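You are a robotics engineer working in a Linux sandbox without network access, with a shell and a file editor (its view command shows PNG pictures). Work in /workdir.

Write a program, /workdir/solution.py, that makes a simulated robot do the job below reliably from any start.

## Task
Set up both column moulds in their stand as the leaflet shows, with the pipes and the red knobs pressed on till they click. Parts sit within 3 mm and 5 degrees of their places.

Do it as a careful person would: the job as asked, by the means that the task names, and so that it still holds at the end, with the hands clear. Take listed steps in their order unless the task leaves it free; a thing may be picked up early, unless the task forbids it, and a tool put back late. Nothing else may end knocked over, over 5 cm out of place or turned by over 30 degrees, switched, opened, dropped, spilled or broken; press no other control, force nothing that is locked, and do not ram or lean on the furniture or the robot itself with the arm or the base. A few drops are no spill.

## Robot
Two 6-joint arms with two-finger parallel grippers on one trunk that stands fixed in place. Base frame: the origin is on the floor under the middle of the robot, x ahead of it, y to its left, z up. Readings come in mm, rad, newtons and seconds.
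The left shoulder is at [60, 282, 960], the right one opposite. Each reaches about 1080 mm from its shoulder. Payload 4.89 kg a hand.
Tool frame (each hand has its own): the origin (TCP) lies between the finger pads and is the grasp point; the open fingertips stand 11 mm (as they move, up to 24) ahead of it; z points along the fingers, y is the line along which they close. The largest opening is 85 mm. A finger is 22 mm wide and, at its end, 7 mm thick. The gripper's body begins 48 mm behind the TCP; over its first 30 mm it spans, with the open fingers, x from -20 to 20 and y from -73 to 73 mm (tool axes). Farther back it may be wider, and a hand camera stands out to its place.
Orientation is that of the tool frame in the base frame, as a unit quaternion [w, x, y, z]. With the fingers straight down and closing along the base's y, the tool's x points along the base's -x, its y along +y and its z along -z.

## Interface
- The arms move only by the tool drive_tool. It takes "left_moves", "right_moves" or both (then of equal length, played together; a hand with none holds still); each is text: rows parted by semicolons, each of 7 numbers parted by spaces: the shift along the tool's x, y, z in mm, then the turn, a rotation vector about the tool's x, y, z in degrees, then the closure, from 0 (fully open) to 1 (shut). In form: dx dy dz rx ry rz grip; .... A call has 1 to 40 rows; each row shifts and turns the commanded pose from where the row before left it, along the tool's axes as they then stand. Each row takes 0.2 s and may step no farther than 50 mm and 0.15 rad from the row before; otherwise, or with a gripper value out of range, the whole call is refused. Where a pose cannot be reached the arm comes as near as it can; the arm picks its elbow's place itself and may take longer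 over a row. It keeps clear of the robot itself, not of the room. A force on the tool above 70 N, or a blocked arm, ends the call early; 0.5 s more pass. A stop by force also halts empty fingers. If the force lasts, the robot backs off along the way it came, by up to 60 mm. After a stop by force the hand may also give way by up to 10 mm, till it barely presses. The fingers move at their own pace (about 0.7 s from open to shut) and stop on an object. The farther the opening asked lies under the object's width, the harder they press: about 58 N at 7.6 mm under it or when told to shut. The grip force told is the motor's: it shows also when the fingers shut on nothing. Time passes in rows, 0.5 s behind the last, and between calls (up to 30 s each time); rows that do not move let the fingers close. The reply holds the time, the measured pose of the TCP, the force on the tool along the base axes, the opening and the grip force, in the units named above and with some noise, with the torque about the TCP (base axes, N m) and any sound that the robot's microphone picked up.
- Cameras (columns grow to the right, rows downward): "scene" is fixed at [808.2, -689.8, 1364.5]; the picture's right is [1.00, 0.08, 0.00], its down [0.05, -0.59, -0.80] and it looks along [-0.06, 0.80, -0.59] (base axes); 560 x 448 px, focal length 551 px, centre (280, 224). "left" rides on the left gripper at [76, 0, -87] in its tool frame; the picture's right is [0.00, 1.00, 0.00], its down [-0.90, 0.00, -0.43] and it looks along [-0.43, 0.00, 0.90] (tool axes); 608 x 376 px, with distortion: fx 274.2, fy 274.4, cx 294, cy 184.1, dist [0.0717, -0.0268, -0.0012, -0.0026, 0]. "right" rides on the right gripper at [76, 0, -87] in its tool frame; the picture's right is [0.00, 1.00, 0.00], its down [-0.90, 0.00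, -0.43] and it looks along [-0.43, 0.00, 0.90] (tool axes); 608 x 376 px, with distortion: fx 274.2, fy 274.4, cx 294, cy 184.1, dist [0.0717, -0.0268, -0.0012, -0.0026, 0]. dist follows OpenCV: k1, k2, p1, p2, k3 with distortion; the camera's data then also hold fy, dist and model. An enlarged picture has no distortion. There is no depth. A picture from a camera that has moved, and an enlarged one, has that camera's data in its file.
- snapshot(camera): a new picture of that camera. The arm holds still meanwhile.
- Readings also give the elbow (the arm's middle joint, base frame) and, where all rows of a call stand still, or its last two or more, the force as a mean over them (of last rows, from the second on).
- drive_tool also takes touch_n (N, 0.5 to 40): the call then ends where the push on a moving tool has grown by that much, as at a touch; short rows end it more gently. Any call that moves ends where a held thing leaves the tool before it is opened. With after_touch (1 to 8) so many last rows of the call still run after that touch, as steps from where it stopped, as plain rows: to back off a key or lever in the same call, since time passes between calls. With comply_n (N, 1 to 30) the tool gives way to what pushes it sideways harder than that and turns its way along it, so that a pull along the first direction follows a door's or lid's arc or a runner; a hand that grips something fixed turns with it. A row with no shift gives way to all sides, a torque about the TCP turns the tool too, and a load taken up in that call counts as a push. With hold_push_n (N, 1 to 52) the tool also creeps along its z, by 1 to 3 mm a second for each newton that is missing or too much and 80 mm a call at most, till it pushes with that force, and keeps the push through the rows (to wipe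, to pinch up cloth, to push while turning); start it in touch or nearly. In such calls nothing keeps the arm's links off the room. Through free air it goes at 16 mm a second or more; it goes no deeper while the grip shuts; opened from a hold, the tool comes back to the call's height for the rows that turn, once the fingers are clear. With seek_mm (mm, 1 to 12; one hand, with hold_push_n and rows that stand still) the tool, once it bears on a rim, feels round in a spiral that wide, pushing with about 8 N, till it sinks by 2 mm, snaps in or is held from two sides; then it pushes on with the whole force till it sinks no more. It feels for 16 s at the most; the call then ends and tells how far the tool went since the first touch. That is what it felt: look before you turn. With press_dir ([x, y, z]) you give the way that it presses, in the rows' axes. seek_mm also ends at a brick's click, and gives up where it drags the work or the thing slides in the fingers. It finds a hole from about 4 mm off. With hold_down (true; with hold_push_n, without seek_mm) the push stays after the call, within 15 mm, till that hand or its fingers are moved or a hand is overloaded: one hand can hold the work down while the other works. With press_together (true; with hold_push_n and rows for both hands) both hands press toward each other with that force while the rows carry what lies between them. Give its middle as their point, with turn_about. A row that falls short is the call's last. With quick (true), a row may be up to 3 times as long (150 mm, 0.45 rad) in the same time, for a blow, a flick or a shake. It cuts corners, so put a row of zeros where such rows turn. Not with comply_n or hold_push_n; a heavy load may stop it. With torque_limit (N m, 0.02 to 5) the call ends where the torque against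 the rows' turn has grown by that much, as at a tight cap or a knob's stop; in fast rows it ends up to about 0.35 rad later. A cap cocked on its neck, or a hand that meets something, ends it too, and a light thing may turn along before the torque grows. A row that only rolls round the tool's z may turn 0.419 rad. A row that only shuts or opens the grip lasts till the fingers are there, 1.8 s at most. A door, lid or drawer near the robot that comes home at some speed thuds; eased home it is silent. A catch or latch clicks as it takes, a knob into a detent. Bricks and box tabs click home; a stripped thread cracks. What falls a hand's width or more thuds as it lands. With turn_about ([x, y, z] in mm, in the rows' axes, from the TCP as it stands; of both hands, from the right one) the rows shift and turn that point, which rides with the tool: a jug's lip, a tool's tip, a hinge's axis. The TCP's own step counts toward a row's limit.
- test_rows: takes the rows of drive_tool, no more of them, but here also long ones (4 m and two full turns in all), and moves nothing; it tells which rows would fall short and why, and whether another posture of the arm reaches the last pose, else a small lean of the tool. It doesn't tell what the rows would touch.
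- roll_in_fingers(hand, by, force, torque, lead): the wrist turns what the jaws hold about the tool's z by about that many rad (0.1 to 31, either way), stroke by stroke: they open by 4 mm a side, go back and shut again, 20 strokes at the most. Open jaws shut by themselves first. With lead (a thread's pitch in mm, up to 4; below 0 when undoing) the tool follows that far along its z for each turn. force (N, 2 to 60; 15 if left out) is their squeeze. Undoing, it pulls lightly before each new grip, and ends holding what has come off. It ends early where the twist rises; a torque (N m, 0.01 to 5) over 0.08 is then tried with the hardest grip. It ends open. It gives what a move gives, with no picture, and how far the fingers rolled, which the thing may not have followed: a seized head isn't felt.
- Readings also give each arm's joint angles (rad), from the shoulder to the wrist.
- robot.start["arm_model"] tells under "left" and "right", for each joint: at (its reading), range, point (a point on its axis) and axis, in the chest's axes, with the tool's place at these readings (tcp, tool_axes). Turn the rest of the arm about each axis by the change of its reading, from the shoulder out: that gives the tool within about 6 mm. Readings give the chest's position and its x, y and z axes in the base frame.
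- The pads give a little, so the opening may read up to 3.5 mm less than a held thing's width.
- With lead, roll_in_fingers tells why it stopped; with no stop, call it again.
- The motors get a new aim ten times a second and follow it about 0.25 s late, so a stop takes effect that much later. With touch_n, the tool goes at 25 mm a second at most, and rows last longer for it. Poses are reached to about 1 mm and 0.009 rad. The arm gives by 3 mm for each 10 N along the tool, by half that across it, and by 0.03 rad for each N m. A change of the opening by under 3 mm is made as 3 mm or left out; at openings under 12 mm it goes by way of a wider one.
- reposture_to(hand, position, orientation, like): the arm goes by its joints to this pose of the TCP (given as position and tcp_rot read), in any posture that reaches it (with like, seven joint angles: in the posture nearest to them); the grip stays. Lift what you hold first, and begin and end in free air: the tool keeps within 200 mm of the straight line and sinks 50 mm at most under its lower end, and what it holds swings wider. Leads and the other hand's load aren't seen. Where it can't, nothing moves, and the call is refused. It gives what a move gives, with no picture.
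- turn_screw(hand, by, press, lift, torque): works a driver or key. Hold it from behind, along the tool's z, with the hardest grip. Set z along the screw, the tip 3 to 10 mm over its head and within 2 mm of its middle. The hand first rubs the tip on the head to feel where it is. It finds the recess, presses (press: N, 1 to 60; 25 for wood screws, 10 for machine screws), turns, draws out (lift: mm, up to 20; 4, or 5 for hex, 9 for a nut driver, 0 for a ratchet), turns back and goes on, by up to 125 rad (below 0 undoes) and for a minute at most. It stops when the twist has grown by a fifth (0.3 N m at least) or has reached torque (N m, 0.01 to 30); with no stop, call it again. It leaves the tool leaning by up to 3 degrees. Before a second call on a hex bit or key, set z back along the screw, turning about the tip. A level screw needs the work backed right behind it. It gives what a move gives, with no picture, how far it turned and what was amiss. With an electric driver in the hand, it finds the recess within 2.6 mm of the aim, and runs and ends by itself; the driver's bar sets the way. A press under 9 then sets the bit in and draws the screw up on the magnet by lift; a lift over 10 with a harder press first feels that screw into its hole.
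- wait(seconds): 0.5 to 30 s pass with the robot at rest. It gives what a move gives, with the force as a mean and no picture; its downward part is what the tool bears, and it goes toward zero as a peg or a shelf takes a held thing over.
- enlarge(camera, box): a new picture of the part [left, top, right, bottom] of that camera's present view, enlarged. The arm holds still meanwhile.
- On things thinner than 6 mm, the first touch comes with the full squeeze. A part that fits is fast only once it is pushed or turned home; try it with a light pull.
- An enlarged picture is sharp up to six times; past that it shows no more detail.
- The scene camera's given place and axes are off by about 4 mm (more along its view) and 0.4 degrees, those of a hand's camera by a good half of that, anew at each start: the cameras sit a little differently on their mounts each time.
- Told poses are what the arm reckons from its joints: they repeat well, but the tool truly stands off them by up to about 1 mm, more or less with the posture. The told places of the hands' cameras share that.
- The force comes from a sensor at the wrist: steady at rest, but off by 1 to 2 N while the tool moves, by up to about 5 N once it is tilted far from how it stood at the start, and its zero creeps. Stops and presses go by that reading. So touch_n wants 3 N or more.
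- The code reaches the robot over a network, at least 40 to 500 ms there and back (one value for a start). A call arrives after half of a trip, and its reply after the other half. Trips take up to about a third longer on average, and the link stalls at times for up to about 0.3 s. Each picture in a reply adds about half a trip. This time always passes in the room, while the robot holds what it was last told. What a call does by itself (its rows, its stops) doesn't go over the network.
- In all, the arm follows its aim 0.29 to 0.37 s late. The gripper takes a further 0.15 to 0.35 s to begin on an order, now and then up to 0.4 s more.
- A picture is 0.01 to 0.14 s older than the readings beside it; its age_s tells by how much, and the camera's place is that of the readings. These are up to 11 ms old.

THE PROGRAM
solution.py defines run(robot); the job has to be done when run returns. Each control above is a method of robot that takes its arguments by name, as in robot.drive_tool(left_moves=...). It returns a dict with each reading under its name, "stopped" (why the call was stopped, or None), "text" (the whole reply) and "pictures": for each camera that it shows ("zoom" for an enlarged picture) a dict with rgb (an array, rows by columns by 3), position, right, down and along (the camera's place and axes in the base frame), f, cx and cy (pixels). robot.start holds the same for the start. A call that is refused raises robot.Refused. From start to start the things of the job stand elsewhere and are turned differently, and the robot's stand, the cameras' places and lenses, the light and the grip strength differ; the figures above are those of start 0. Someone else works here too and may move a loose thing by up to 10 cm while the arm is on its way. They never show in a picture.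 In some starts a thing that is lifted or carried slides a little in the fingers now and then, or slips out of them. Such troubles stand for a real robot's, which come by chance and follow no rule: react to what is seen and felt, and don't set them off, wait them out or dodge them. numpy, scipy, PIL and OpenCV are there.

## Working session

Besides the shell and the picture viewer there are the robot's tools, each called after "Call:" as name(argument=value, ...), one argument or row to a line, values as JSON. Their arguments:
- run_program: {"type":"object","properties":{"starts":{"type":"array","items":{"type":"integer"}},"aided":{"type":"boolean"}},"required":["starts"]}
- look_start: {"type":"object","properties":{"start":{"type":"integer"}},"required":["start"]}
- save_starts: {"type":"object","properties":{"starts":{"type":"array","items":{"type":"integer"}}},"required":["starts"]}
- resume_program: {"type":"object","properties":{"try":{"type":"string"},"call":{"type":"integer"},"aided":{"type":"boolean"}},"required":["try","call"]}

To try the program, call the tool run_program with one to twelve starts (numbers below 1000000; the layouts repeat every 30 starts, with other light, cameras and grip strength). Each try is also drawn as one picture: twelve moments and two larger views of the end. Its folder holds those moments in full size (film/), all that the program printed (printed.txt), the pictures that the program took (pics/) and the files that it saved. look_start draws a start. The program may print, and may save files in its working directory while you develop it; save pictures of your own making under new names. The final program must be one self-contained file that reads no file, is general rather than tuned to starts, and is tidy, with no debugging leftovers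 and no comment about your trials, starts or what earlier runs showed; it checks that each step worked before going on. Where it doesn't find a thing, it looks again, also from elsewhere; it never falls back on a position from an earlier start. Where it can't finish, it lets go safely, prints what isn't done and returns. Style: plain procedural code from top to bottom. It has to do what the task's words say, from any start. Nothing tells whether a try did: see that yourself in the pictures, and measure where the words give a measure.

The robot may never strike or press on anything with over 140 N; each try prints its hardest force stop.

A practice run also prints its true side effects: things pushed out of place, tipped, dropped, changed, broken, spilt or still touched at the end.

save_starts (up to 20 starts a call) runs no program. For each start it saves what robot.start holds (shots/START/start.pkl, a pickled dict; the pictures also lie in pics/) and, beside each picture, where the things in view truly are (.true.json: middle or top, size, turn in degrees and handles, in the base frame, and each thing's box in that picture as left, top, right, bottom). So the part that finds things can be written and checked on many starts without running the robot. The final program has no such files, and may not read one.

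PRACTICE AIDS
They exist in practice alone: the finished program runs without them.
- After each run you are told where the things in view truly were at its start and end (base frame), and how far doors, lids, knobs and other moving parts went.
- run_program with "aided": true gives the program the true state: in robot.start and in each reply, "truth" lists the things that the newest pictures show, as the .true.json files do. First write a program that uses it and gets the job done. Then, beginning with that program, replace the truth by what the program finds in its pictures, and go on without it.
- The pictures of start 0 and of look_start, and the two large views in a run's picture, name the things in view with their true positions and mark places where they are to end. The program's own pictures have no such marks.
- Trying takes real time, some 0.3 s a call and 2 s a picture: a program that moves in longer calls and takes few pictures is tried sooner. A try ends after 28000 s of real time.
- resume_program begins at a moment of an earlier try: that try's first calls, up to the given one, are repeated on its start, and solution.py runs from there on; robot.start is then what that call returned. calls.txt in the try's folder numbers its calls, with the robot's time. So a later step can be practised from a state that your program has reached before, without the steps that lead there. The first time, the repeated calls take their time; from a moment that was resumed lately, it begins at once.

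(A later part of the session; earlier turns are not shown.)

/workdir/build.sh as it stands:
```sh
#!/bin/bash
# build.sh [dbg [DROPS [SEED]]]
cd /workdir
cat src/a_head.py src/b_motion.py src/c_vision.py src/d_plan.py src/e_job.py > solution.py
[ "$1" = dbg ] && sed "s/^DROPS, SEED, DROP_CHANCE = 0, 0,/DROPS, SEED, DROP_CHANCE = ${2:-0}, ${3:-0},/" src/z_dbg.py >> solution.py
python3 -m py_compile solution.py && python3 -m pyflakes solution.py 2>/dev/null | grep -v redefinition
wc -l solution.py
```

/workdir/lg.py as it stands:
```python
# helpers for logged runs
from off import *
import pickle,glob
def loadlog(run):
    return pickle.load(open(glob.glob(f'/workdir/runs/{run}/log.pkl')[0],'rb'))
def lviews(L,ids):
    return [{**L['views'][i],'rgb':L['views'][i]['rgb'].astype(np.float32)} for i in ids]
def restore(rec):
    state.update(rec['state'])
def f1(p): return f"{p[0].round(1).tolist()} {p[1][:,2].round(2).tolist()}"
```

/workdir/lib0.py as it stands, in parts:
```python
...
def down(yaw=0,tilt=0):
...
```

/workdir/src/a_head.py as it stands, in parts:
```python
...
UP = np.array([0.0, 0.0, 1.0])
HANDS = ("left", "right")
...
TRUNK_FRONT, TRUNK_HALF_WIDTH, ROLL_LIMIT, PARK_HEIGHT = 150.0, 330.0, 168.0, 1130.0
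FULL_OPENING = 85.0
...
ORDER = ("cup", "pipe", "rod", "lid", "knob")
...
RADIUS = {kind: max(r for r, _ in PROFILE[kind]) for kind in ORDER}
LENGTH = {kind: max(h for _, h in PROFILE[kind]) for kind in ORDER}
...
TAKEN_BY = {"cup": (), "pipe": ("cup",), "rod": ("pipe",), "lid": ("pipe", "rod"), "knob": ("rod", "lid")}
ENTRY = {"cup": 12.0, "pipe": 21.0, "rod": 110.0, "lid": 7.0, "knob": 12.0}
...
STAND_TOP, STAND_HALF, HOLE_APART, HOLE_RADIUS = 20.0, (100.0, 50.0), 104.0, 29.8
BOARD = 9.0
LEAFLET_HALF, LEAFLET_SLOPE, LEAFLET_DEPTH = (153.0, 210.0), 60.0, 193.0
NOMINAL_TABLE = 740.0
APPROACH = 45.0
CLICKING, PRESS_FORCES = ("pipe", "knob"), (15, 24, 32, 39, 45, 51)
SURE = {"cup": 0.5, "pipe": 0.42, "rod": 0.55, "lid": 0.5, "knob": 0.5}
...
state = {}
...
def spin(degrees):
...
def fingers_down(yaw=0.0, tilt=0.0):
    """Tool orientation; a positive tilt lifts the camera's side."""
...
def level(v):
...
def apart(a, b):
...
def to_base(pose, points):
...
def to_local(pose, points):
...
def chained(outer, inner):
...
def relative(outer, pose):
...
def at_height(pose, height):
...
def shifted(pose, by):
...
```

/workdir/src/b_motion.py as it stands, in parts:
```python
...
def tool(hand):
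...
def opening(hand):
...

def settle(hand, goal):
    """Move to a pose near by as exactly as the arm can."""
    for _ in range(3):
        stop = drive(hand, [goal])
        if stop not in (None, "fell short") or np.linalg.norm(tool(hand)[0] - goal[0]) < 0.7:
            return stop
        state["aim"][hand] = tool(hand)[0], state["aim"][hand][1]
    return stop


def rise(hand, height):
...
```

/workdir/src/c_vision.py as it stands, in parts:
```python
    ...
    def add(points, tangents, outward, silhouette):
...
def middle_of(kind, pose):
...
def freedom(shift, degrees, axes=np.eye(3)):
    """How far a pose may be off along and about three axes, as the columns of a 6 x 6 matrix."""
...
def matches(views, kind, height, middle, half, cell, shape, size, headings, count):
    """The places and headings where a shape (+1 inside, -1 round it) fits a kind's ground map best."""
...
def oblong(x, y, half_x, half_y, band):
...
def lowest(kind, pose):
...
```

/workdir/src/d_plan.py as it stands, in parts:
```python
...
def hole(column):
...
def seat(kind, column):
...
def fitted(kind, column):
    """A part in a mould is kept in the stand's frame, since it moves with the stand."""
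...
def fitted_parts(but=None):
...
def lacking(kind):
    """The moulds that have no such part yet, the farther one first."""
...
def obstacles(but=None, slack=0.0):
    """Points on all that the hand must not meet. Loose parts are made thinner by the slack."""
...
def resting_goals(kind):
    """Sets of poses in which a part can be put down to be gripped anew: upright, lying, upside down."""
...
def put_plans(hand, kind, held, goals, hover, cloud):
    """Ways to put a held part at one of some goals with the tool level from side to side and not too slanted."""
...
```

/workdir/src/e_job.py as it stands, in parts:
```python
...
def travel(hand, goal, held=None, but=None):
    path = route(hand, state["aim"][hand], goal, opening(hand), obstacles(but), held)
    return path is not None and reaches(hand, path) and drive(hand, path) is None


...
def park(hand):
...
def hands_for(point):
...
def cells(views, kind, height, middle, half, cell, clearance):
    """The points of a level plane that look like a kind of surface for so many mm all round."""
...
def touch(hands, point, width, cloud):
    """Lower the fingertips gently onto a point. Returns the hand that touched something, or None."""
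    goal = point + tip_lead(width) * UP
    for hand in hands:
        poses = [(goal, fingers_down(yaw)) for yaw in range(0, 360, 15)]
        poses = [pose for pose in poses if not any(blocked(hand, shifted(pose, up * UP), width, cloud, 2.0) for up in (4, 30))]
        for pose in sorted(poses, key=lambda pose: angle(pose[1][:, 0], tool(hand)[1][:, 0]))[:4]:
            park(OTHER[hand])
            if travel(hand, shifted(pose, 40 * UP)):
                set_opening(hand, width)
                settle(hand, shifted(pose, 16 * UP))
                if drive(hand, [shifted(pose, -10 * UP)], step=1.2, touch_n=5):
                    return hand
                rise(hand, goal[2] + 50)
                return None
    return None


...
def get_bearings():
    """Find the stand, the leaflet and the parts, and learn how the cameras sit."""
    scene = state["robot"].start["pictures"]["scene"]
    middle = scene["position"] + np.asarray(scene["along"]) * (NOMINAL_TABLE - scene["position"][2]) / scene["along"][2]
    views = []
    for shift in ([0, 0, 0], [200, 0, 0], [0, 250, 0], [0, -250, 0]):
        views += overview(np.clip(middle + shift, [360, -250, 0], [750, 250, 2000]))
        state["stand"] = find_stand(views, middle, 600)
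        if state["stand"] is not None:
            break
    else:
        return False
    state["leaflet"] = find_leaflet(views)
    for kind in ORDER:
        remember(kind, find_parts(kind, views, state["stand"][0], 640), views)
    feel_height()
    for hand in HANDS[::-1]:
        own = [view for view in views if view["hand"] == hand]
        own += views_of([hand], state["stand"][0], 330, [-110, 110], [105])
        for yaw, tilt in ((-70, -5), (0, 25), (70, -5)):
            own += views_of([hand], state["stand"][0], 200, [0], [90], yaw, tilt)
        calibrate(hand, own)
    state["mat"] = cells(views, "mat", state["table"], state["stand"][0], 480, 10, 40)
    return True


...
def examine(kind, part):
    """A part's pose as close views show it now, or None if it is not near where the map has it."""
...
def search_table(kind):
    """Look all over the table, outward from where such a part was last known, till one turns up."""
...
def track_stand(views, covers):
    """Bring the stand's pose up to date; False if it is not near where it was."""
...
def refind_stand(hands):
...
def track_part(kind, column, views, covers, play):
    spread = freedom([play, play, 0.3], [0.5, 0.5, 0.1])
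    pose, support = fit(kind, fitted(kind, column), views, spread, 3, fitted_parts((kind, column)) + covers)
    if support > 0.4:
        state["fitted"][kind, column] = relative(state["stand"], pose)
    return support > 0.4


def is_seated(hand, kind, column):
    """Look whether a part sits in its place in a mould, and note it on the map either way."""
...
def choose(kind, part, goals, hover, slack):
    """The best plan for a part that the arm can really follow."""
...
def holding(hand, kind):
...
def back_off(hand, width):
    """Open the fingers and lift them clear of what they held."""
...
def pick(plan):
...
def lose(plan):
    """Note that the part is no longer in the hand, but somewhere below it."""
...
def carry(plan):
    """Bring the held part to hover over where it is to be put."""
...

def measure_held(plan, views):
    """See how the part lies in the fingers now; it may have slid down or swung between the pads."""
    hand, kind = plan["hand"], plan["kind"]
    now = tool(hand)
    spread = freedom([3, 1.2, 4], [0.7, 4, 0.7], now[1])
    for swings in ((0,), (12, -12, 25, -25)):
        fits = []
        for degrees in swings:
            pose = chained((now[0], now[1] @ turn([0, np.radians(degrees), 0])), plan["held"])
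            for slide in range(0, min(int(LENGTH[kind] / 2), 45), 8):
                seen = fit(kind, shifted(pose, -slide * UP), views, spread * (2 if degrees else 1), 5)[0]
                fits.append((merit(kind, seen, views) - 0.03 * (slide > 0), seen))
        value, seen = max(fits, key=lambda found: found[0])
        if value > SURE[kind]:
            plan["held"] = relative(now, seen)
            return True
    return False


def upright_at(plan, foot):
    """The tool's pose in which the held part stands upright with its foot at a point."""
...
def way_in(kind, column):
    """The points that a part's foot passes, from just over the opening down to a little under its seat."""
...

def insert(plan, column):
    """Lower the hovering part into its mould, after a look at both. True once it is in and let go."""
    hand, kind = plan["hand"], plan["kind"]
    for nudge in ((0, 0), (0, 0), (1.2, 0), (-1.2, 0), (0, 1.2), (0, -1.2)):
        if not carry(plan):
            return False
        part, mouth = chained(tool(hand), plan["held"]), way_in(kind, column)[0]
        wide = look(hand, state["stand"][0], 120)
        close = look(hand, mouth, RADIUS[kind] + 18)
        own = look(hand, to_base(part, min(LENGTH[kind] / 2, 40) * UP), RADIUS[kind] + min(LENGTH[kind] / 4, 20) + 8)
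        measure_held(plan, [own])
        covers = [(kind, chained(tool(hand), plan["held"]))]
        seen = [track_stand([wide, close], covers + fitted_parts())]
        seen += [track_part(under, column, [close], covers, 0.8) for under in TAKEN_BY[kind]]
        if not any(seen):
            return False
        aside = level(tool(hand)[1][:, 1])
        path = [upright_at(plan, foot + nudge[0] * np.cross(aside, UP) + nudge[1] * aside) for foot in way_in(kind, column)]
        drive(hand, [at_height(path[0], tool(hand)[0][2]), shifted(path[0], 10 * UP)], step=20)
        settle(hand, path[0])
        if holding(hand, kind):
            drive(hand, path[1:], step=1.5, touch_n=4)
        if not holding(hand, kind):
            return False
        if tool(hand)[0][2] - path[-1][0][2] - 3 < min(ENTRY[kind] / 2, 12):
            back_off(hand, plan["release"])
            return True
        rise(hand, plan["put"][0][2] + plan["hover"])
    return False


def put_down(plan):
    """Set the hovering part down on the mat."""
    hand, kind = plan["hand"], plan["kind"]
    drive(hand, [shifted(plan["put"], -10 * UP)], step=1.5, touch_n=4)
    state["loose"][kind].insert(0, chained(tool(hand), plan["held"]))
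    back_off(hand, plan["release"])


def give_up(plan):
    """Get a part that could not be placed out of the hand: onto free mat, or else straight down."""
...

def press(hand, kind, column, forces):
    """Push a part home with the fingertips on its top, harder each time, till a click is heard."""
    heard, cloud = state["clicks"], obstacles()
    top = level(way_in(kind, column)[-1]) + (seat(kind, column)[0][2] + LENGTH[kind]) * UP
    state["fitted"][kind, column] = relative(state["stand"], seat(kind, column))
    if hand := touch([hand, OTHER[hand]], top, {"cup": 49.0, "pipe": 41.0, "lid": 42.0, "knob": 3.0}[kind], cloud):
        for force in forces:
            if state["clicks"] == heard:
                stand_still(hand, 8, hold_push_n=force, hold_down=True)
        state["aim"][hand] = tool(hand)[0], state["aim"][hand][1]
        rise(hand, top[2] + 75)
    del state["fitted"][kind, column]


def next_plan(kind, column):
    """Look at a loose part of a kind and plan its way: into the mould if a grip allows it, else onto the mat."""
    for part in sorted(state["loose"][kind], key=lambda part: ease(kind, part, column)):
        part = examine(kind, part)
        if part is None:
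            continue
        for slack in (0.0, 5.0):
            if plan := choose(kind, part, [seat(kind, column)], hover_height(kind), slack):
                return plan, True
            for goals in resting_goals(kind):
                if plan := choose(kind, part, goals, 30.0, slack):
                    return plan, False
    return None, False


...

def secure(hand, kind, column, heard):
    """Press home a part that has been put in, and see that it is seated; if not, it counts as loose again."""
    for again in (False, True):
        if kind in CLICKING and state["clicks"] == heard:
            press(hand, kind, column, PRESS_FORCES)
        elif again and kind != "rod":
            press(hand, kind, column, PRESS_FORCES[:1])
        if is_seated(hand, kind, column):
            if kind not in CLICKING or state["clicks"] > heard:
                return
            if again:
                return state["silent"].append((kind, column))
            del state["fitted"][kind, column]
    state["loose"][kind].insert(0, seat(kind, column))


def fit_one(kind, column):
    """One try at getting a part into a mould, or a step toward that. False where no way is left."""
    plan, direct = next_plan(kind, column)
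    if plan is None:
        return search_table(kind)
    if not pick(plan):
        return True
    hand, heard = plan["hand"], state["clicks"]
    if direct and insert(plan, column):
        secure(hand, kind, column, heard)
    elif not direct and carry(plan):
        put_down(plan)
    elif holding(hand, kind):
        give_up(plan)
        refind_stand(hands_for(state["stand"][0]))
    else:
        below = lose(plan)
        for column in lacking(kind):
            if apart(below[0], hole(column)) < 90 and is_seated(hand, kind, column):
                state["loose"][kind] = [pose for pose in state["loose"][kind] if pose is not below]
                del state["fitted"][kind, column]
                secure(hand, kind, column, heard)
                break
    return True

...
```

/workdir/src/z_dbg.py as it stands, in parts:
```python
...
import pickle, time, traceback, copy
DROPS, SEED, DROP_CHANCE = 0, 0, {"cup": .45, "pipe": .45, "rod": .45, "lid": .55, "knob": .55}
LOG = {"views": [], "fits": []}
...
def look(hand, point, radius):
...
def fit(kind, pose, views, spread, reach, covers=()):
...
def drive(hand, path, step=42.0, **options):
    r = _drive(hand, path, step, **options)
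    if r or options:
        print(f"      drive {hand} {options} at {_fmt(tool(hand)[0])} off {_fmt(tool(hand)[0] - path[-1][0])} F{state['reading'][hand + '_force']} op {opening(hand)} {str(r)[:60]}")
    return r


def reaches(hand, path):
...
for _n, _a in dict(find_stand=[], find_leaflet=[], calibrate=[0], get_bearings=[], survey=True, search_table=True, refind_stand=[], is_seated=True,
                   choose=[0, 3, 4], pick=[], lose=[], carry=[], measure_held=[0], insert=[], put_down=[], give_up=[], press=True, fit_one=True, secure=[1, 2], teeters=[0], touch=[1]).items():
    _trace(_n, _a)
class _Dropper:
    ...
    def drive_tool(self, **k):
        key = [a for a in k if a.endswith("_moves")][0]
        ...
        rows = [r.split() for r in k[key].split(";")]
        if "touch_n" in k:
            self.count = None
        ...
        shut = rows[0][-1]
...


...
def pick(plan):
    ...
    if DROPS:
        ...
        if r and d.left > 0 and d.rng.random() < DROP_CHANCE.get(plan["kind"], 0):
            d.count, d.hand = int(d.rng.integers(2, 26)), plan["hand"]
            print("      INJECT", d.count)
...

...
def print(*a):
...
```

View /workdir/tmp/a.png

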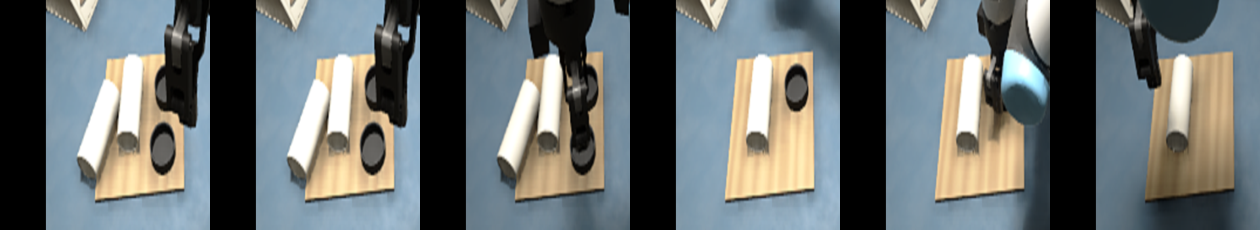

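```bash
cd /workdir && python3 - <<'E'
p='src/a_head.py'; s=open(p).read()
s=s.replace("BOARD = 9.0\n","BOARD, BOARD_HALF = 9.0, 100.0\n")
open(p,'w').write(s)

p='src/b_motion.py'; s=open(p).read()
s=s.replace('''def settle(hand, goal):
    """Move to a pose near by as exactly as the arm can."""
    for _ in range(3):
        stop = drive(hand, [goal])
        if stop not in (None, "fell short") or np.linalg.norm(tool(hand)[0] - goal[0]) < 0.7:
            return stop
        state["aim"][hand] = tool(hand)[0], state["aim"][hand][1]
    return stop
''','''def settle(hand, goal):
    """Move to a pose near by as exactly as the arm can. False if something was in the way."""
    for _ in range(3):
        if drive(hand, [goal], step=3, touch_n=6) not in (None, "fell short"):
            return False
        if np.linalg.norm(tool(hand)[0] - goal[0]) < 0.7:
            break
        state["aim"][hand] = tool(hand)[0], state["aim"][hand][1]
    return True
''')
open(p,'w').write(s)

p='src/e_job.py'; s=open(p).read()
s=s.replace("reaches(hand, path) and drive(hand, path) is None","reaches(hand, path) and drive(hand, path, 26.0 if held else 42.0) is None")
s=s.replace('''                settle(hand, shifted(pose, 16 * UP))
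                if drive(hand, [shifted(pose, -10 * UP)], step=1.2, touch_n=5):''','''                if settle(hand, shifted(pose, 16 * UP)) and drive(hand, [shifted(pose, -10 * UP)], step=1.2, touch_n=5):''')
s=s.replace('''    state["mat"] = cells(views, "mat", state["table"], state["stand"][0], 480, 10, 40)
''','''    state["mat"], state["overview"] = cells(views, "mat", state["table"], state["stand"][0], 480, 10, 40), views
''')
s=s.replace('''def measure_held(plan, views):''','''def measure_held(plan):''')
s=s.replace('''    now = tool(hand)
    spread = freedom([3, 1.2, 4], [0.7, 4, 0.7], now[1])
''','''    now, low_part = tool(hand), to_base(plan["held"], min(LENGTH[kind] / 2, 40) * UP)
    views = [look(hand, to_base(now, low_part), RADIUS[kind] + min(LENGTH[kind] / 4, 20) + 8)]
    spread = freedom([3, 1.2, 4], [0.7, 4, 0.7], now[1])
''')
a=s.index('def insert(plan, column)'); b=s.index('def press(hand')
s=s[:a]+'''def insert(plan, column):
    """Lower the held part into its mould, after a look at both. True once it is in and let go."""
    hand, kind, heard = plan["hand"], plan["kind"], state["clicks"]
    for attempt, nudge in enumerate(((0, 0), (0, 0), (1.2, 0), (-1.2, 0), (0, 1.2), (0, -1.2))):
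        if not carry(plan):
            return False
        wide, close = look(hand, state["stand"][0], 120), look(hand, way_in(kind, column)[0], RADIUS[kind] + 18)
        measure_held(plan)
        covers = [(kind, chained(tool(hand), plan["held"]))]
        seen = [track_stand([wide, close], covers + fitted_parts())]
        seen += [track_part(under, column, [close], covers, 0.8) for under in TAKEN_BY[kind]]
        if not any(seen[1:] if attempt and TAKEN_BY[kind] else seen):
            return False
        aside = level(tool(hand)[1][:, 1])
        path = [upright_at(plan, foot + nudge[0] * np.cross(aside, UP) + nudge[1] * aside) for foot in way_in(kind, column)]
        plan["put"] = shifted(path[-1], 3 * UP)
        above = [at_height(path[0], max(tool(hand)[0][2], path[0][0][2] + 8)), shifted(path[0], 8 * UP)]
        if not drive(hand, above, step=4, touch_n=6) and settle(hand, path[0]):
            drive(hand, path[1:], step=1.5, touch_n=4)
        if not holding(hand, kind):
            return False
        if state["clicks"] > heard or tool(hand)[0][2] - plan["put"][0][2] < min(ENTRY[kind] / 2, 12):
            back_off(hand, plan["release"])
            return True
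        rise(hand, plan["put"][0][2] + plan["hover"])
    return False


def put_down(plan):
    """Carry the held part over its spot on the mat and set it down there. False if it didn't get there."""
    hand, kind = plan["hand"], plan["kind"]
    if not carry(plan):
        return False
    spot = chained(plan["put"], plan["held"])
    if measure_held(plan) and spot[1][2, 2] > 0.99:
        plan["put"] = upright_at(plan, spot[0])
        drive(hand, [at_height(plan["put"], max(tool(hand)[0][2], plan["put"][0][2] + 12))], step=4, touch_n=6)
    lower(plan)
    return True


def lower(plan):
    """Lower the held part till it rests on something, and let it go."""
    hand, kind = plan["hand"], plan["kind"]
    drop = lowest(kind, chained(tool(hand), plan["held"])) - state["table"] + 8
    drive(hand, [shifted(state["aim"][hand], -drop * UP)], step=1.5, touch_n=4)
    state["loose"][kind].insert(0, chained(tool(hand), plan["held"]))
    back_off(hand, plan["release"])


def give_up(plan):
    """Get a part that could not be placed out of the hand: onto free mat, or else straight down."""
    hand, kind = plan["hand"], plan["kind"]
    puts = (put for goals in resting_goals(kind) for put in put_plans(hand, kind, plan["held"], goals, PUT_HOVER, obstacles()))
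    for (plan["put"], plan["release"]), _ in zip(puts, range(6)):
        plan["hover"] = PUT_HOVER
        if put_down(plan):
            return
        if not holding(hand, kind):
            lose(plan)
            return
    lower(plan)


'''+s[b:]
s=s.replace("choose(kind, part, goals, 30.0, slack)","choose(kind, part, goals, PUT_HOVER, slack)")
a=s.index('def secure(')
s=s[:a]+'''def secure(hand, kind, column, heard):
    """Press home a part that has been put in, and see that it is seated; if not, it counts as loose again."""
    for again in (False, True):
        if kind in CLICKING and state["clicks"] == heard:
            press(hand, kind, column, PRESS_FORCES)
        elif again and kind != "rod":
            press(hand, kind, column, PRESS_FORCES[:1])
        seated, clicked = is_seated(hand, kind, column), state["clicks"] > heard
        if seated and (clicked or kind not in CLICKING):
            return
        state["fitted"].pop((kind, column), None)
    if seated or (clicked and kind in CLICKING):
        state["fitted"][kind, column] = relative(state["stand"], seat(kind, column))
        state["doubts"].append(f"the {kind} of mould {column + 1} " + ("did not click" if seated else "was not seen in place"))
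    else:
        state["loose"][kind].insert(0, seat(kind, column))


def recover(plan, column, heard):
    """After a part was dropped or would not go in: free the hand and see what is in the moulds now."""
    hand, kind = plan["hand"], plan["kind"]
    if holding(hand, kind):
        give_up(plan)
        refind_stand(hands_for(state["stand"][0]))
        if kind == "pipe" and not is_seated(hand, "cup", column):
            state["loose"]["cup"].append(seat("cup", column))
        return
    below = lose(plan)
    column = min(lacking(kind), key=lambda column: apart(below[0], hole(column)))
    if apart(below[0], hole(column)) < 90 and (state["clicks"] > heard or is_seated(hand, kind, column)):
        state["loose"][kind] = [pose for pose in state["loose"][kind] if pose is not below]
        state["fitted"].pop((kind, column), None)
        secure(hand, kind, column, heard)


def fit_one(kind, column):
    """One try at getting a part into a mould, or a step toward that. False where no way was found."""
    plan, direct = next_plan(kind, column)
    if plan is None:
        return search_table(kind)
    if pick(plan):
        heard = state["clicks"]
        if direct and insert(plan, column):
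            secure(plan["hand"], kind, column, heard)
        elif direct or not put_down(plan):
            recover(plan, column, heard)
    return True


def teeters(pipe):
    """Whether a pipe lies along the very edge of a board, from where it could roll away."""
    middle = middle_of("pipe", pipe)
    if abs(pipe[1][2, 2]) > 0.05 or middle[2] < state["table"] + RADIUS["pipe"] + BOARD / 2:
        return False
    place, heading, score = matches(state["overview"], "wood", state["table"] + BOARD, middle, 260, 2,
                                    lambda x, y: oblong(x, y, BOARD_HALF, BOARD_HALF, 14), 164, range(0, 90, 2), 1)[0]
    room = BOARD_HALF - abs(to_local((place, spin(heading)), middle))
    return score > 0.3 and ((room < 11) & (abs(pipe[1][:, 2] @ spin(heading)) < 0.6))[:2].any()


def steady_pipes():
    """Stand a teetering pipe up on the mat before the work begins beside it."""
    for pipe in list(state["loose"]["pipe"]):
        pipe = examine("pipe", pipe)
        if pipe is not None and teeters(pipe):
            plan = next(filter(None, (choose("pipe", pipe, goals, PUT_HOVER, 0.0) for goals in resting_goals("pipe"))), None)
            if plan and pick(plan) and not put_down(plan):
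                if holding(plan["hand"], "pipe"):
                    give_up(plan)
                else:
                    lose(plan)


def build():
    """Fit the parts in the leaflet's order, till none lacks or no way is left."""
    dead_ends = 0
    for _ in range(60):
        kind = next((kind for kind in ORDER if lacking(kind)), None)
        if kind is None or dead_ends == 2:
            return
        dead_ends = 0 if fit_one(kind, lacking(kind)[0]) else dead_ends + 1


def let_go(hand):
    """Set down whatever a hand still holds, straight below it."""
    state["aim"][hand] = tool(hand)
    if opening(hand) > state["asked"][hand] + 2:
        drive(hand, [at_height(tool(hand), state["table"] + 25)], step=2, touch_n=4)
        back_off(hand, opening(hand) + 12)


def run(robot):
    state.update(robot=robot, reading=robot.start, clicks=0, table=NOMINAL_TABLE, stand=None, leaflet=None, fitted={},
                 loose={kind: [] for kind in ORDER}, boards=np.zeros((0, 3)), judged=set(), doubts=[])
    state["turns"] = {(around, slant): fingers_down(around, slant) for around in range(0, 360, 15) for slant in range(-140, 141, 5)}
    for key in ("aim", "asked", "cast", "mount", "shoulder"):
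        state[key] = {}
    for hand in HANDS:
        state["aim"][hand], state["asked"][hand] = tool(hand), FULL_OPENING
        state["cast"][hand], state["mount"][hand] = 0.0, np.zeros(6)
        state["shoulder"][hand] = np.add(robot.start["chest position"], robot.start["arm_model"][hand]["point"][0])

    try:
        for hand in HANDS:
            rise(hand, PARK_HEIGHT)
        for hand in HANDS:
            park(hand)
        if get_bearings():
            steady_pipes()
            build()
    except robot.Refused as refusal:
        print("The robot refused a call:", refusal)
    for hand in HANDS:
        let_go(hand)
        park(hand)

    undone = [f"{kind} of mould {column + 1}" for kind in ORDER for column in (0, 1) if (kind, column) not in state["fitted"]]
    if undone:
        print("Not done:", ", ".join(undone))
    elif state["doubts"]:
        print("All parts are in, but", " and ".join(state["doubts"]))
    else:
        print("Both moulds are set up.")
'''
s=s.replace('''    pose, support = fit(kind, fitted(kind, column), views, spread, 3, fitted_parts((kind, column)) + covers)
    if support > 0.4:
        state["fitted"][kind, column] = relative(state["stand"], pose)
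    return support > 0.4''','''    pose, support = fit(kind, fitted(kind, column), views, spread, 3, fitted_parts((kind, column)) + covers)
    if support > 0.5:
        state["fitted"][kind, column] = relative(state["stand"], pose)
    return support > 0.5''')
open(p,'w').write(s)
p='src/a_head.py'; s=open(p).read()
s=s.replace("APPROACH = 45.0\n","APPROACH, PUT_HOVER = 45.0, 40.0\n")
open(p,'w').write(s)
p='src/z_dbg.py'; s=open(p).read()
s=s.replace('measure_held=[0],','measure_held=[], recover=[1],').replace("    if r or options:","    if r or options.get('touch_n', 6) != 6:")
open(p,'w').write(s)
E
cat > t12.py <<'E'
from lg import *
import sys
for run in sys.argv[1].split(','):
    L=loadlog(run); state.update(L['state']); 
    rec=[r for r in L['finds'] if r['kind']=='pipe'][0]
    state['overview']=lviews(L,rec['views'])
    out=[]
    for pipe in rec['out']:
        middle=middle_of('pipe',pipe)
        place, heading, score = matches(state["overview"], "wood", state["table"] + BOARD, middle, 260, 2, lambda x, y: oblong(x, y, BOARD_HALF, BOARD_HALF, 14), 164, range(0, 90, 2), 1)[0]
        out.append(f"{(BOARD_HALF - abs(to_local((place, spin(heading)), middle)))[:2].round(0)} s{score:.2f} {teeters(pipe)}")
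    print(run,out)
E
python3 t12.py 019_start2,019_start3,019_start19,019_start6,019_start10,019_start17
```

```text
019_start2 ['[73. 92.] s0.59 False', '[-0. 70.] s0.59 False']
019_start3 ['[23. 26.] s0.61 False', '[77. 79.] s0.61 False']
019_start19 ['[20. 33.] s0.69 False']
019_start6 ['[73. 50.] s0.38 False']
019_start10 ['[-26.  18.] s0.69 False', '[31. 31.] s0.72 False']
019_start17 ['[38. 19.] s0.64 False', '[87. 33.] s0.63 False']
```

```bash
cd /workdir && python3 - <<'E'
p='src/e_job.py'; s=open(p).read()
s=s.replace('''abs(pipe[1][2, 2]) > 0.05 or middle[2] < state["table"] + RADIUS["pipe"] + BOARD / 2:''','''abs(pipe[1][2, 2]) > 0.07 or middle[2] < state["table"] + RADIUS["pipe"] + 3:''')
open(p,'w').write(s)
p='src/z_dbg.py'; s=open(p).read()
s=s.replace('{"cup": .45, "pipe": .45, "rod": .45, "lid": .55, "knob": .55}','{"cup": .25, "pipe": .15, "rod": .35, "lid": .45, "knob": .6}')
s=s.replace('''        if "touch_n" in k:''','''        if k.get("touch_n") == 4:''').replace("integers(2, 26)","integers(2, 40)")
open(p,'w').write(s)
E
./build.sh dbg 4 1
```

```text
1772 solution.py
```

Call:
run_program(
  starts=[4,9,14,15,16,18,30,33,35,37],
  aided=true,
)

```text
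start 4: the program ran to its end; ended at 1432 s after 686 calls; force stops 0; side effects: none; picture: runs/020_start4/film.png
truly, at the start (base frame, mm): column stand middle [443.0, 14.0, 750.0], turned -13.0 degrees; end cup middle [326.0, 336.0, 761.0], turned -86.0 degrees; pull rod middle [466.0, -189.0, 826.0], turned 76.0 degrees; guide lid middle [260.0, -349.0, 755.0], turned 5.0 degrees; end cup middle [286.0, 257.0, 761.0], turned -86.0 degrees; pull rod middle [479.0, -310.0, 826.0], turned -85.0 degrees; guide lid middle [383.0, -328.0, 758.0], turned -27.0 degrees; column pipe middle [413.0, 381.0, 774.0], turned 78.0 degrees; pull knob middle [370.0, -168.0, 760.0], turned 92.0 degrees; column pipe middle [420.0, 304.0, 774.0], turned 69.0 degrees; pull knob middle [306.0, -324.0, 760.0], turned 95.0 degrees; column mould leaflet middle [718.0, 90.0, 873.0], turned -88.0 degrees; face cloth middle [561.0, -557.0, 760.0], its own corners [[581.0, -483.0, 745.0], [505.0, -546.0, 743.0], [539.0, -700.0, 743.0], [658.0, -496.0, 745.0]], 35% lying open; rod board middle [390.0, -265.0, 744.0], turned -85.0 degrees; pipe board middle [381.0, 288.0, 744.0], turned -86.0 degrees
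truly, at the end (base frame, mm): column stand middle [444.0, 14.0, 750.0], turned -13.0 degrees; end cup middle [394.0, 26.0, 760.0], turned -91.0 degrees; pull rod middle [395.0, 26.0, 829.0], turned 84.0 degrees; guide lid middle [394.0, 26.0, 864.0], turned 66.0 degrees; end cup middle [494.0, 3.0, 760.0], turned -21.0 degrees; pull rod middle [495.0, 4.0, 829.0], turned -69.0 degrees; guide lid middle [495.0, 4.0, 864.0], turned -20.0 degrees; column pipe middle [494.0, 3.0, 807.0], turned 150.0 degrees; pull knob middle [395.0, 26.0, 906.0], turned 100.0 degrees; column pipe middle [394.0, 26.0, 807.0], turned 30.0 degrees; pull knob middle [495.0, 4.0, 906.0], turned 102.0 degrees; face cloth middle [561.0, -557.0, 760.0], its own corners [[581.0, -483.0, 745.0], [505.0, -546.0, 743.0], [539.0, -700.0, 743.0], [658.0, -496.0, 745.0]], 35% lying open
cpu 153s Both moulds are set up. | carry! insert! lose! put_down!

start 9: the program ran to its end; ended at 1081 s after 590 calls; force stops 0; side effects: none; picture: runs/020_start9/film.png
truly, at the start (base frame, mm): column stand middle [487.0, -19.0, 750.0], turned 171.0 degrees; end cup middle [408.0, 347.0, 761.0], turned -91.0 degrees; pull rod middle [548.0, -267.0, 826.0], turned 58.0 degrees; guide lid middle [485.0, -180.0, 755.0], turned 83.0 degrees; end cup middle [443.0, 192.0, 761.0], turned -49.0 degrees; pull rod middle [515.0, -344.0, 826.0], turned -96.0 degrees; guide lid middle [417.0, -341.0, 758.0], turned -129.0 degrees; column pipe middle [537.0, 327.0, 774.0], turned -15.0 degrees; pull knob middle [369.0, -182.0, 760.0], turned -175.0 degrees; column pipe middle [550.0, 230.0, 774.0], turned 57.0 degrees; pull knob middle [343.0, -327.0, 760.0], turned 84.0 degrees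; face cloth middle [611.0, -557.0, 760.0], its own corners [[631.0, -483.0, 745.0], [555.0, -546.0, 743.0], [589.0, -700.0, 743.0], [708.0, -496.0, 745.0]], 35% lying open; column mould leaflet middle [759.0, 8.0, 873.0], turned -96.0 degrees; pipe board middle [459.0, 294.0, 744.0], turned -91.0 degrees; rod board middle [436.0, -284.0, 744.0], turned -96.0 degrees
truly, at the end (base frame, mm): column stand middle [487.0, -19.0, 750.0], turned 171.0 degrees; end cup middle [436.0, -11.0, 760.0], turned -115.0 degrees; pull rod middle [437.0, -10.0, 829.0], turned 66.0 degrees; guide lid middle [436.0, -10.0, 864.0], turned 12.0 degrees; end cup middle [539.0, -27.0, 760.0], turned 31.0 degrees; pull rod middle [539.0, -25.0, 829.0], turned -73.0 degrees; guide lid middle [539.0, -26.0, 864.0], turned -111.0 degrees; column pipe middle [436.0, -11.0, 807.0], turned -180.0 degrees; pull knob middle [539.0, -25.0, 906.0], turned -176.0 degrees; column pipe middle [539.0, -27.0, 807.0], turned 139.0 degrees; pull knob middle [437.0, -10.0, 906.0], turned 108.0 degrees; face cloth middle [611.0, -557.0, 760.0], its own corners [[631.0, -483.0, 745.0], [555.0, -546.0, 743.0], [589.0, -700.0, 743.0], [708.0, -496.0, 745.0]], 35% lying open; pipe board middle [459.0, 294.0, 744.0], turned -91.0 degrees
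cpu 167s Both moulds are set up. | insert! is_seated! lose! pick!

start 14: the program ran to its end; ended at 796 s after 557 calls; force stops 0; side effects: none; picture: runs/020_start14/film.png
truly, at the start (base frame, mm): column stand middle [470.0, 71.0, 750.0], turned 0.0 degrees; end cup middle [344.0, 382.0, 761.0], turned -88.0 degrees; pull rod middle [475.0, -106.0, 826.0], turned 145.0 degrees; guide lid middle [381.0, -92.0, 758.0], turned 26.0 degrees; end cup middle [302.0, 245.0, 761.0], turned 37.0 degrees; pull rod middle [462.0, -244.0, 826.0], turned -95.0 degrees; guide lid middle [383.0, -218.0, 758.0], turned 49.0 degrees; column pipe middle [431.0, 423.0, 774.0], turned -10.0 degrees; pull knob middle [269.0, -84.0, 760.0], turned -49.0 degrees; column pipe middle [459.0, 286.0, 774.0], turned 62.0 degrees; pull knob middle [289.0, -230.0, 760.0], turned 85.0 degrees; face cloth middle [561.0, -507.0, 760.0], its own corners [[580.0, -434.0, 745.0], [505.0, -496.0, 743.0], [539.0, -651.0, 743.0], [657.0, -446.0, 745.0]], 35% lying open; column mould leaflet middle [709.0, -22.0, 873.0], turned -88.0 degrees; pipe board middle [398.0, 331.0, 744.0], turned -88.0 degrees; rod board middle [381.0, -185.0, 744.0], turned -95.0 degrees
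truly, at the end (base frame, mm): column stand middle [470.0, 71.0, 750.0], turned 0.0 degrees; end cup middle [419.0, 71.0, 760.0], turned -108.0 degrees; pull rod middle [420.0, 71.0, 829.0], turned 149.0 degrees; guide lid middle [419.0, 71.0, 864.0], turned 13.0 degrees; end cup middle [523.0, 72.0, 760.0], turned 38.0 degrees; guide lid middle [523.0, 72.0, 864.0], turned 43.0 degrees; column pipe middle [419.0, 71.0, 807.0], turned 146.0 degrees; pull knob middle [420.0, 71.0, 906.0], turned -68.0 degrees; column pipe middle [523.0, 72.0, 807.0], turned 72.0 degrees; face cloth middle [561.0, -507.0, 760.0], its own corners [[580.0, -434.0, 745.0], [505.0, -496.0, 743.0], [539.0, -651.0, 743.0], [657.0, -446.0, 745.0]], 35% lying open; pipe board middle [398.0, 331.0, 744.0], turned -88.0 degrees
cpu 120s Both moulds are set up. | carry! insert! lose!

start 15: the program ran to its end; ended at 1384 s after 740 calls; force stops 0; side effects: none; picture: runs/020_start15/film.png
truly, at the start (base frame, mm): column stand middle [428.0, 76.0, 750.0], turned 125.0 degrees; end cup middle [364.0, 397.0, 761.0], turned -104.0 degrees; pull rod middle [506.0, -137.0, 826.0], turned -10.0 degrees; guide lid middle [398.0, -196.0, 758.0], turned 45.0 degrees; end cup middle [346.0, 323.0, 761.0], turned 162.0 degrees; pull rod middle [481.0, -284.0, 826.0], turned -88.0 degrees; guide lid middle [391.0, -286.0, 758.0], turned -88.0 degrees; column pipe middle [498.0, 391.0, 774.0], turned -16.0 degrees; pull knob middle [328.0, -225.0, 760.0], turned -58.0 degrees; column pipe middle [470.0, 237.0, 774.0], turned -88.0 degrees; pull knob middle [308.0, -288.0, 760.0], turned 92.0 degrees; column mould leaflet middle [710.0, 41.0, 873.0], turned -103.0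 degrees; face cloth middle [561.0, -507.0, 760.0], its own corners [[580.0, -434.0, 745.0], [505.0, -496.0, 743.0], [539.0, -651.0, 743.0], [657.0, -446.0, 745.0]], 35% lying open; pipe board middle [402.0, 334.0, 744.0], turned -104.0 degrees; rod board middle [394.0, -234.0, 744.0], turned -88.0 degrees
truly, at the end (base frame, mm): column stand middle [428.0, 76.0, 750.0], turned 125.0 degrees; end cup middle [399.0, 119.0, 760.0], turned -132.0 degrees; pull rod middle [458.0, 36.0, 829.0], turned -4.0 degrees; guide lid middle [400.0, 119.0, 864.0], turned 79.0 degrees; end cup middle [458.0, 35.0, 760.0], turned 178.0 degrees; pull rod middle [400.0, 119.0, 829.0], turned -18.0 degrees; guide lid middle [458.0, 35.0, 864.0], turned -79.0 degrees; column pipe middle [399.0, 119.0, 807.0], turned 115.0 degrees; pull knob middle [400.0, 119.0, 906.0], turned 159.0 degrees; column pipe middle [458.0, 35.0, 807.0], turned 162.0 degrees; pull knob middle [458.0, 36.0, 906.0], turned 95.0 degrees; face cloth middle [561.0, -507.0, 760.0], its own corners [[580.0, -434.0, 745.0], [505.0, -496.0, 743.0], [539.0, -651.0, 743.0], [657.0, -446.0, 745.0]], 35% lying open; pipe board middle [402.0, 334.0, 744.0], turned -104.0 degrees
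cpu 319s Both moulds are set up. | NOROUTE carry! insert! lose! pick! put_down!

start 16: the program ran to its end; ended at 903 s after 587 calls; force stops 0; side effects: none; picture: runs/020_start16/film.png
truly, at the start (base frame, mm): column stand middle [468.0, 80.0, 750.0], turned 25.0 degrees; end cup middle [300.0, 433.0, 761.0], turned -87.0 degrees; pull rod middle [470.0, -84.0, 826.0], turned -87.0 degrees; guide lid middle [257.0, -130.0, 757.0], turned 154.0 degrees; end cup middle [322.0, 341.0, 761.0], turned 100.0 degrees; pull rod middle [476.0, -188.0, 826.0], turned -87.0 degrees; guide lid middle [386.0, -193.0, 758.0], turned -87.0 degrees; column pipe middle [440.0, 440.0, 774.0], turned -111.0 degrees; pull knob middle [478.0, -136.0, 760.0], turned -68.0 degrees; column pipe middle [418.0, 344.0, 774.0], turned 178.0 degrees; pull knob middle [303.0, -199.0, 760.0], turned 93.0 degrees; column mould leaflet middle [710.0, 86.0, 873.0], turned -87.0 degrees; face cloth middle [561.0, -457.0, 760.0], its own corners [[580.0, -384.0, 745.0], [505.0, -446.0, 743.0], [539.0, -601.0, 743.0], [657.0, -396.0, 745.0]], 35% lying open; pipe board middle [354.0, 383.0, 744.0], turned -87.0 degrees; rod board middle [388.0, -141.0, 744.0], turned -87.0 degrees
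truly, at the end (base frame, mm): column stand middle [468.0, 80.0, 750.0], turned 25.0 degrees; end cup middle [422.0, 57.0, 760.0], turned -114.0 degrees; pull rod middle [423.0, 58.0, 829.0], turned -92.0 degrees; guide lid middle [422.0, 58.0, 864.0], turned -164.0 degrees; end cup middle [516.0, 102.0, 760.0], turned 97.0 degrees; pull rod middle [517.0, 103.0, 829.0], turned -70.0 degrees; guide lid middle [517.0, 102.0, 864.0], turned -76.0 degrees; column pipe middle [422.0, 57.0, 807.0], turned 146.0 degrees; pull knob middle [423.0, 58.0, 906.0], turned -60.0 degrees; column pipe middle [516.0, 102.0, 807.0], turned -167.0 degrees; face cloth middle [561.0, -457.0, 760.0], its own corners [[580.0, -384.0, 745.0], [505.0, -446.0, 743.0], [539.0, -601.0, 743.0], [657.0, -396.0, 745.0]], 35% lying open; pipe board middle [354.0, 383.0, 744.0], turned -87.0 degrees
cpu 141s Both moulds are set up. | insert! lose! put_down!

start 18: the program ran to its end; ended at 1057 s after 601 calls; force stops 0; side effects: none; picture: runs/020_start18/film.png
truly, at the start (base frame, mm): column stand middle [466.0, 53.0, 750.0], turned 70.0 degrees; end cup middle [344.0, 379.0, 761.0], turned -95.0 degrees; pull rod middle [482.0, -173.0, 826.0], turned -169.0 degrees; guide lid middle [375.0, -148.0, 758.0], turned -85.0 degrees; end cup middle [298.0, 283.0, 761.0], turned -67.0 degrees; pull rod middle [475.0, -243.0, 826.0], turned -85.0 degrees; guide lid middle [385.0, -252.0, 758.0], turned -85.0 degrees; column pipe middle [465.0, 420.0, 773.0], turned 45.0 degrees; pull knob middle [264.0, -142.0, 760.0], turned -74.0 degrees; column pipe middle [448.0, 321.0, 774.0], turned -101.0 degrees; pull knob middle [302.0, -259.0, 760.0], turned 95.0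 degrees; column mould leaflet middle [702.0, 101.0, 873.0], turned -88.0 degrees; face cloth middle [561.0, -507.0, 760.0], its own corners [[581.0, -433.0, 745.0], [505.0, -496.0, 743.0], [539.0, -650.0, 743.0], [658.0, -446.0, 745.0]], 35% lying open; rod board middle [385.0, -199.0, 744.0], turned -85.0 degrees; pipe board middle [391.0, 322.0, 744.0], turned -95.0 degrees
truly, at the end (base frame, mm): column stand middle [466.0, 53.0, 750.0], turned 70.0 degrees; end cup middle [485.0, 102.0, 760.0], turned -98.0 degrees; pull rod middle [449.0, 4.0, 829.0], turned -178.0 degrees; guide lid middle [449.0, 4.0, 864.0], turned -95.0 degrees; end cup middle [448.0, 4.0, 760.0], turned -70.0 degrees; pull rod middle [485.0, 103.0, 829.0], turned -58.0 degrees; guide lid middle [485.0, 102.0, 864.0], turned -98.0 degrees; column pipe middle [485.0, 102.0, 807.0], turned 135.0 degrees; pull knob middle [485.0, 103.0, 906.0], turned -74.0 degrees; column pipe middle [448.0, 4.0, 807.0], turned 161.0 degrees; pull knob middle [449.0, 4.0, 906.0], turned 98.0 degrees; face cloth middle [561.0, -507.0, 760.0], its own corners [[581.0, -433.0, 745.0], [505.0, -496.0, 743.0], [539.0, -650.0, 743.0], [658.0, -446.0, 745.0]], 35% lying open; pipe board middle [391.0, 322.0, 744.0], turned -95.0 degrees
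cpu 151s Both moulds are set up. | carry! insert! lose! put_down!

start 30: the program ran to its end; ended at 986 s after 568 calls; force stops 0; side effects: none; picture: runs/020_start30/film.png
truly, at the start (base frame, mm): column stand middle [763.0, 99.0, 750.0], turned 98.0 degrees; end cup middle [460.0, 215.0, 761.0], turned -41.0 degrees; pull rod middle [952.0, -22.0, 826.0], turned 161.0 degrees; guide lid middle [826.0, -89.0, 758.0], turned -48.0 degrees; end cup middle [514.0, 143.0, 761.0], turned 138.0 degrees; pull rod middle [1002.0, -118.0, 826.0], turned -45.0 degrees; guide lid middle [787.0, -196.0, 758.0], turned 45.0 degrees; column pipe middle [646.0, 248.0, 774.0], turned -5.0 degrees; pull knob middle [913.0, -80.0, 760.0], turned 70.0 degrees; column pipe middle [575.0, 203.0, 774.0], turned 13.0 degrees; pull knob middle [880.0, -240.0, 760.0], turned 135.0 degrees; pipe board middle [534.0, 220.0, 744.0], turned -41.0 degrees; column mould leaflet middle [981.0, 239.0, 873.0], turned -51.0 degrees
truly, at the end (base frame, mm): column stand middle [763.0, 99.0, 750.0], turned 98.0 degrees; end cup middle [770.0, 48.0, 760.0], turned -28.0 degrees; pull rod middle [770.0, 49.0, 829.0], turned 168.0 degrees; guide lid middle [758.0, 151.0, 864.0], turned 167.0 degrees; end cup middle [757.0, 151.0, 760.0], turned 156.0 degrees; pull rod middle [758.0, 151.0, 829.0], turned -32.0 degrees; guide lid middle [770.0, 48.0, 864.0], turned 66.0 degrees; column pipe middle [770.0, 48.0, 807.0], turned 176.0 degrees; pull knob middle [758.0, 151.0, 906.0], turned 116.0 degrees; column pipe middle [757.0, 151.0, 807.0], turned 150.0 degrees; pull knob middle [770.0, 49.0, 906.0], turned 123.0 degrees
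cpu 138s Both moulds are set up. | carry! insert! lose!

start 33: the program ran to its end; ended at 1046 s after 532 calls; force stops 0; side effects: none; picture: runs/020_start33/film.png
truly, at the start (base frame, mm): column stand middle [509.0, 31.0, 750.0], turned 7.0 degrees; end cup middle [383.0, 397.0, 761.0], turned -82.0 degrees; pull rod middle [525.0, -131.0, 826.0], turned -168.0 degrees; guide lid middle [349.0, -89.0, 755.0], turned 174.0 degrees; end cup middle [372.0, 251.0, 761.0], turned 12.0 degrees; pull rod middle [533.0, -257.0, 826.0], turned -92.0 degrees; guide lid middle [436.0, -222.0, 758.0], turned 12.0 degrees; column pipe middle [510.0, 436.0, 774.0], turned -7.0 degrees; pull knob middle [414.0, -123.0, 760.0], turned -133.0 degrees; column pipe middle [470.0, 332.0, 774.0], turned -97.0 degrees; pull knob middle [360.0, -251.0, 760.0], turned 88.0 degrees; rod board middle [450.0, -202.0, 744.0], turned -92.0 degrees; pipe board middle [441.0, 353.0, 744.0], turned -82.0 degrees; face cloth middle [611.0, -507.0, 760.0], its own corners [[630.0, -434.0, 745.0], [555.0, -496.0, 743.0], [589.0, -651.0, 743.0], [707.0, -446.0, 745.0]], 35% lying open; column mould leaflet middle [758.0, -25.0, 873.0], turned -94.0 degrees
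truly, at the end (base frame, mm): column stand middle [509.0, 31.0, 750.0], turned 7.0 degrees; end cup middle [561.0, 38.0, 760.0], turned -108.0 degrees; pull rod middle [459.0, 26.0, 829.0], turned -166.0 degrees; guide lid middle [560.0, 39.0, 864.0], turned 118.0 degrees; end cup middle [458.0, 26.0, 760.0], turned 2.0 degrees; guide lid middle [459.0, 27.0, 871.0], turned 136.0 degrees; column pipe middle [561.0, 38.0, 807.0], turned 161.0 degrees; pull knob middle [459.0, 26.0, 906.0], turned -118.0 degrees; column pipe middle [458.0, 26.0, 807.0], turned 162.0 degrees; pull knob middle [560.0, 39.0, 906.0], turned 83.0 degrees; face cloth middle [611.0, -507.0, 760.0], its own corners [[630.0, -434.0, 745.0], [555.0, -496.0, 743.0], [589.0, -651.0, 743.0], [707.0, -446.0, 745.0]], 35% lying open; pipe board middle [441.0, 353.0, 744.0], turned -82.0 degrees
cpu 137s Both moulds are set up. | carry! insert! lose!

start 35: the program did not end by itself; ended at 676 s after 447 calls; force stops 0; side effects: none; picture: runs/020_start35/film.png
truly, at the start (base frame, mm): column stand middle [453.0, -20.0, 750.0], turned 172.0 degrees; end cup middle [330.0, 322.0, 761.0], turned -92.0 degrees; pull rod middle [472.0, -183.0, 826.0], turned -101.0 degrees; guide lid middle [400.0, -232.0, 758.0], turned 84.0 degrees; end cup middle [308.0, 234.0, 761.0], turned 0.0 degrees; pull rod middle [459.0, -326.0, 826.0], turned -107.0 degrees; guide lid middle [369.0, -324.0, 758.0], turned 148.0 degrees; column pipe middle [411.0, 297.0, 774.0], turned -54.0 degrees; pull knob middle [321.0, -201.0, 760.0], turned -158.0 degrees; column pipe middle [416.0, 209.0, 774.0], turned 134.0 degrees; pull knob middle [293.0, -276.0, 760.0], turned 73.0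 degrees; column mould leaflet middle [723.0, 19.0, 873.0], turned -89.0 degrees; face cloth middle [561.0, -557.0, 760.0], its own corners [[581.0, -483.0, 745.0], [505.0, -546.0, 743.0], [539.0, -700.0, 743.0], [658.0, -496.0, 745.0]], 35% lying open; rod board middle [392.0, -252.0, 744.0], turned -107.0 degrees; pipe board middle [380.0, 268.0, 744.0], turned -92.0 degrees
truly, at the end (base frame, mm): column stand middle [453.0, -20.0, 750.0], turned 172.0 degrees; end cup middle [505.0, -26.0, 760.0], turned -101.0 degrees; pull rod middle [505.0, -26.0, 829.0], turned -100.0 degrees; guide lid middle [400.0, -232.0, 758.0], turned 84.0 degrees; end cup middle [402.0, -12.0, 760.0], turned -7.0 degrees; pull rod middle [585.0, -155.0, 752.0], turned -168.0 degrees; guide lid middle [369.0, -324.0, 758.0], turned 148.0 degrees; column pipe middle [505.0, -26.0, 807.0], turned 100.0 degrees; pull knob middle [321.0, -201.0, 760.0], turned -158.0 degrees; column pipe middle [402.0, -12.0, 807.0], turned 97.0 degrees; pull knob middle [293.0, -276.0, 760.0], turned 73.0 degrees; column mould leaflet middle [723.0, 19.0, 873.0], turned -89.0 degrees; rod board middle [392.0, -252.0, 744.0], turned -107.0 degrees

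start 37: the program ran to its end; ended at 2868 s after 1594 calls; force stops 0; side effects: column knob1 is still touched; picture: runs/020_start37/film.png
truly, at the start (base frame, mm): column stand middle [436.0, 105.0, 750.0], turned -99.0 degrees; end cup middle [320.0, 434.0, 761.0], turned -76.0 degrees; pull rod middle [310.0, -70.0, 826.0], turned 146.0 degrees; guide lid middle [395.0, -59.0, 758.0], turned -114.0 degrees; end cup middle [312.0, 349.0, 761.0], turned 91.0 degrees; pull rod middle [483.0, -187.0, 826.0], turned -87.0 degrees; guide lid middle [379.0, -214.0, 758.0], turned -170.0 degrees; column pipe middle [495.0, 345.0, 774.0], turned 140.0 degrees; pull knob middle [334.0, -131.0, 760.0], turned -8.0 degrees; column pipe middle [409.0, 318.0, 774.0], turned 24.0 degrees; pull knob middle [310.0, -196.0, 760.0], turned 93.0 degrees; column mould leaflet middle [718.0, 125.0, 873.0], turned -84.0 degrees; face cloth middle [561.0, -457.0, 760.0], its own corners [[580.0, -384.0, 745.0], [505.0, -446.0, 743.0], [539.0, -601.0, 743.0], [657.0, -396.0, 745.0]], 35% lying open; pipe board middle [384.0, 396.0, 744.0], turned -76.0 degrees
truly, at the end (base frame, mm): column stand middle [436.0, 105.0, 750.0], turned -99.0 degrees; end cup middle [429.0, 53.0, 760.0], turned -106.0 degrees; pull rod middle [446.0, 156.0, 829.0], turned 142.0 degrees; guide lid middle [429.0, 52.0, 864.0], turned -57.0 degrees; end cup middle [445.0, 156.0, 760.0], turned 82.0 degrees; pull rod middle [429.0, 53.0, 829.0], turned -46.0 degrees; guide lid middle [445.0, 156.0, 864.0], turned -161.0 degrees; column pipe middle [445.0, 156.0, 807.0], turned 108.0 degrees; pull knob middle [446.0, 156.0, 906.0], turned -8.0 degrees; column pipe middle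 [429.0, 53.0, 807.0], turned -56.0 degrees; pull knob middle [174.0, 186.0, 751.0], turned 110.0 degrees; face cloth middle [561.0, -457.0, 760.0], its own corners [[580.0, -384.0, 745.0], [505.0, -446.0, 743.0], [539.0, -601.0, 743.0], [657.0, -396.0, 745.0]], 35% lying open; pipe board middle [384.0, 396.0, 744.0], turned -76.0 degrees
cpu 1148s Not done: knob of mould 1 | carry! insert! is_seated! lose! pick!
```

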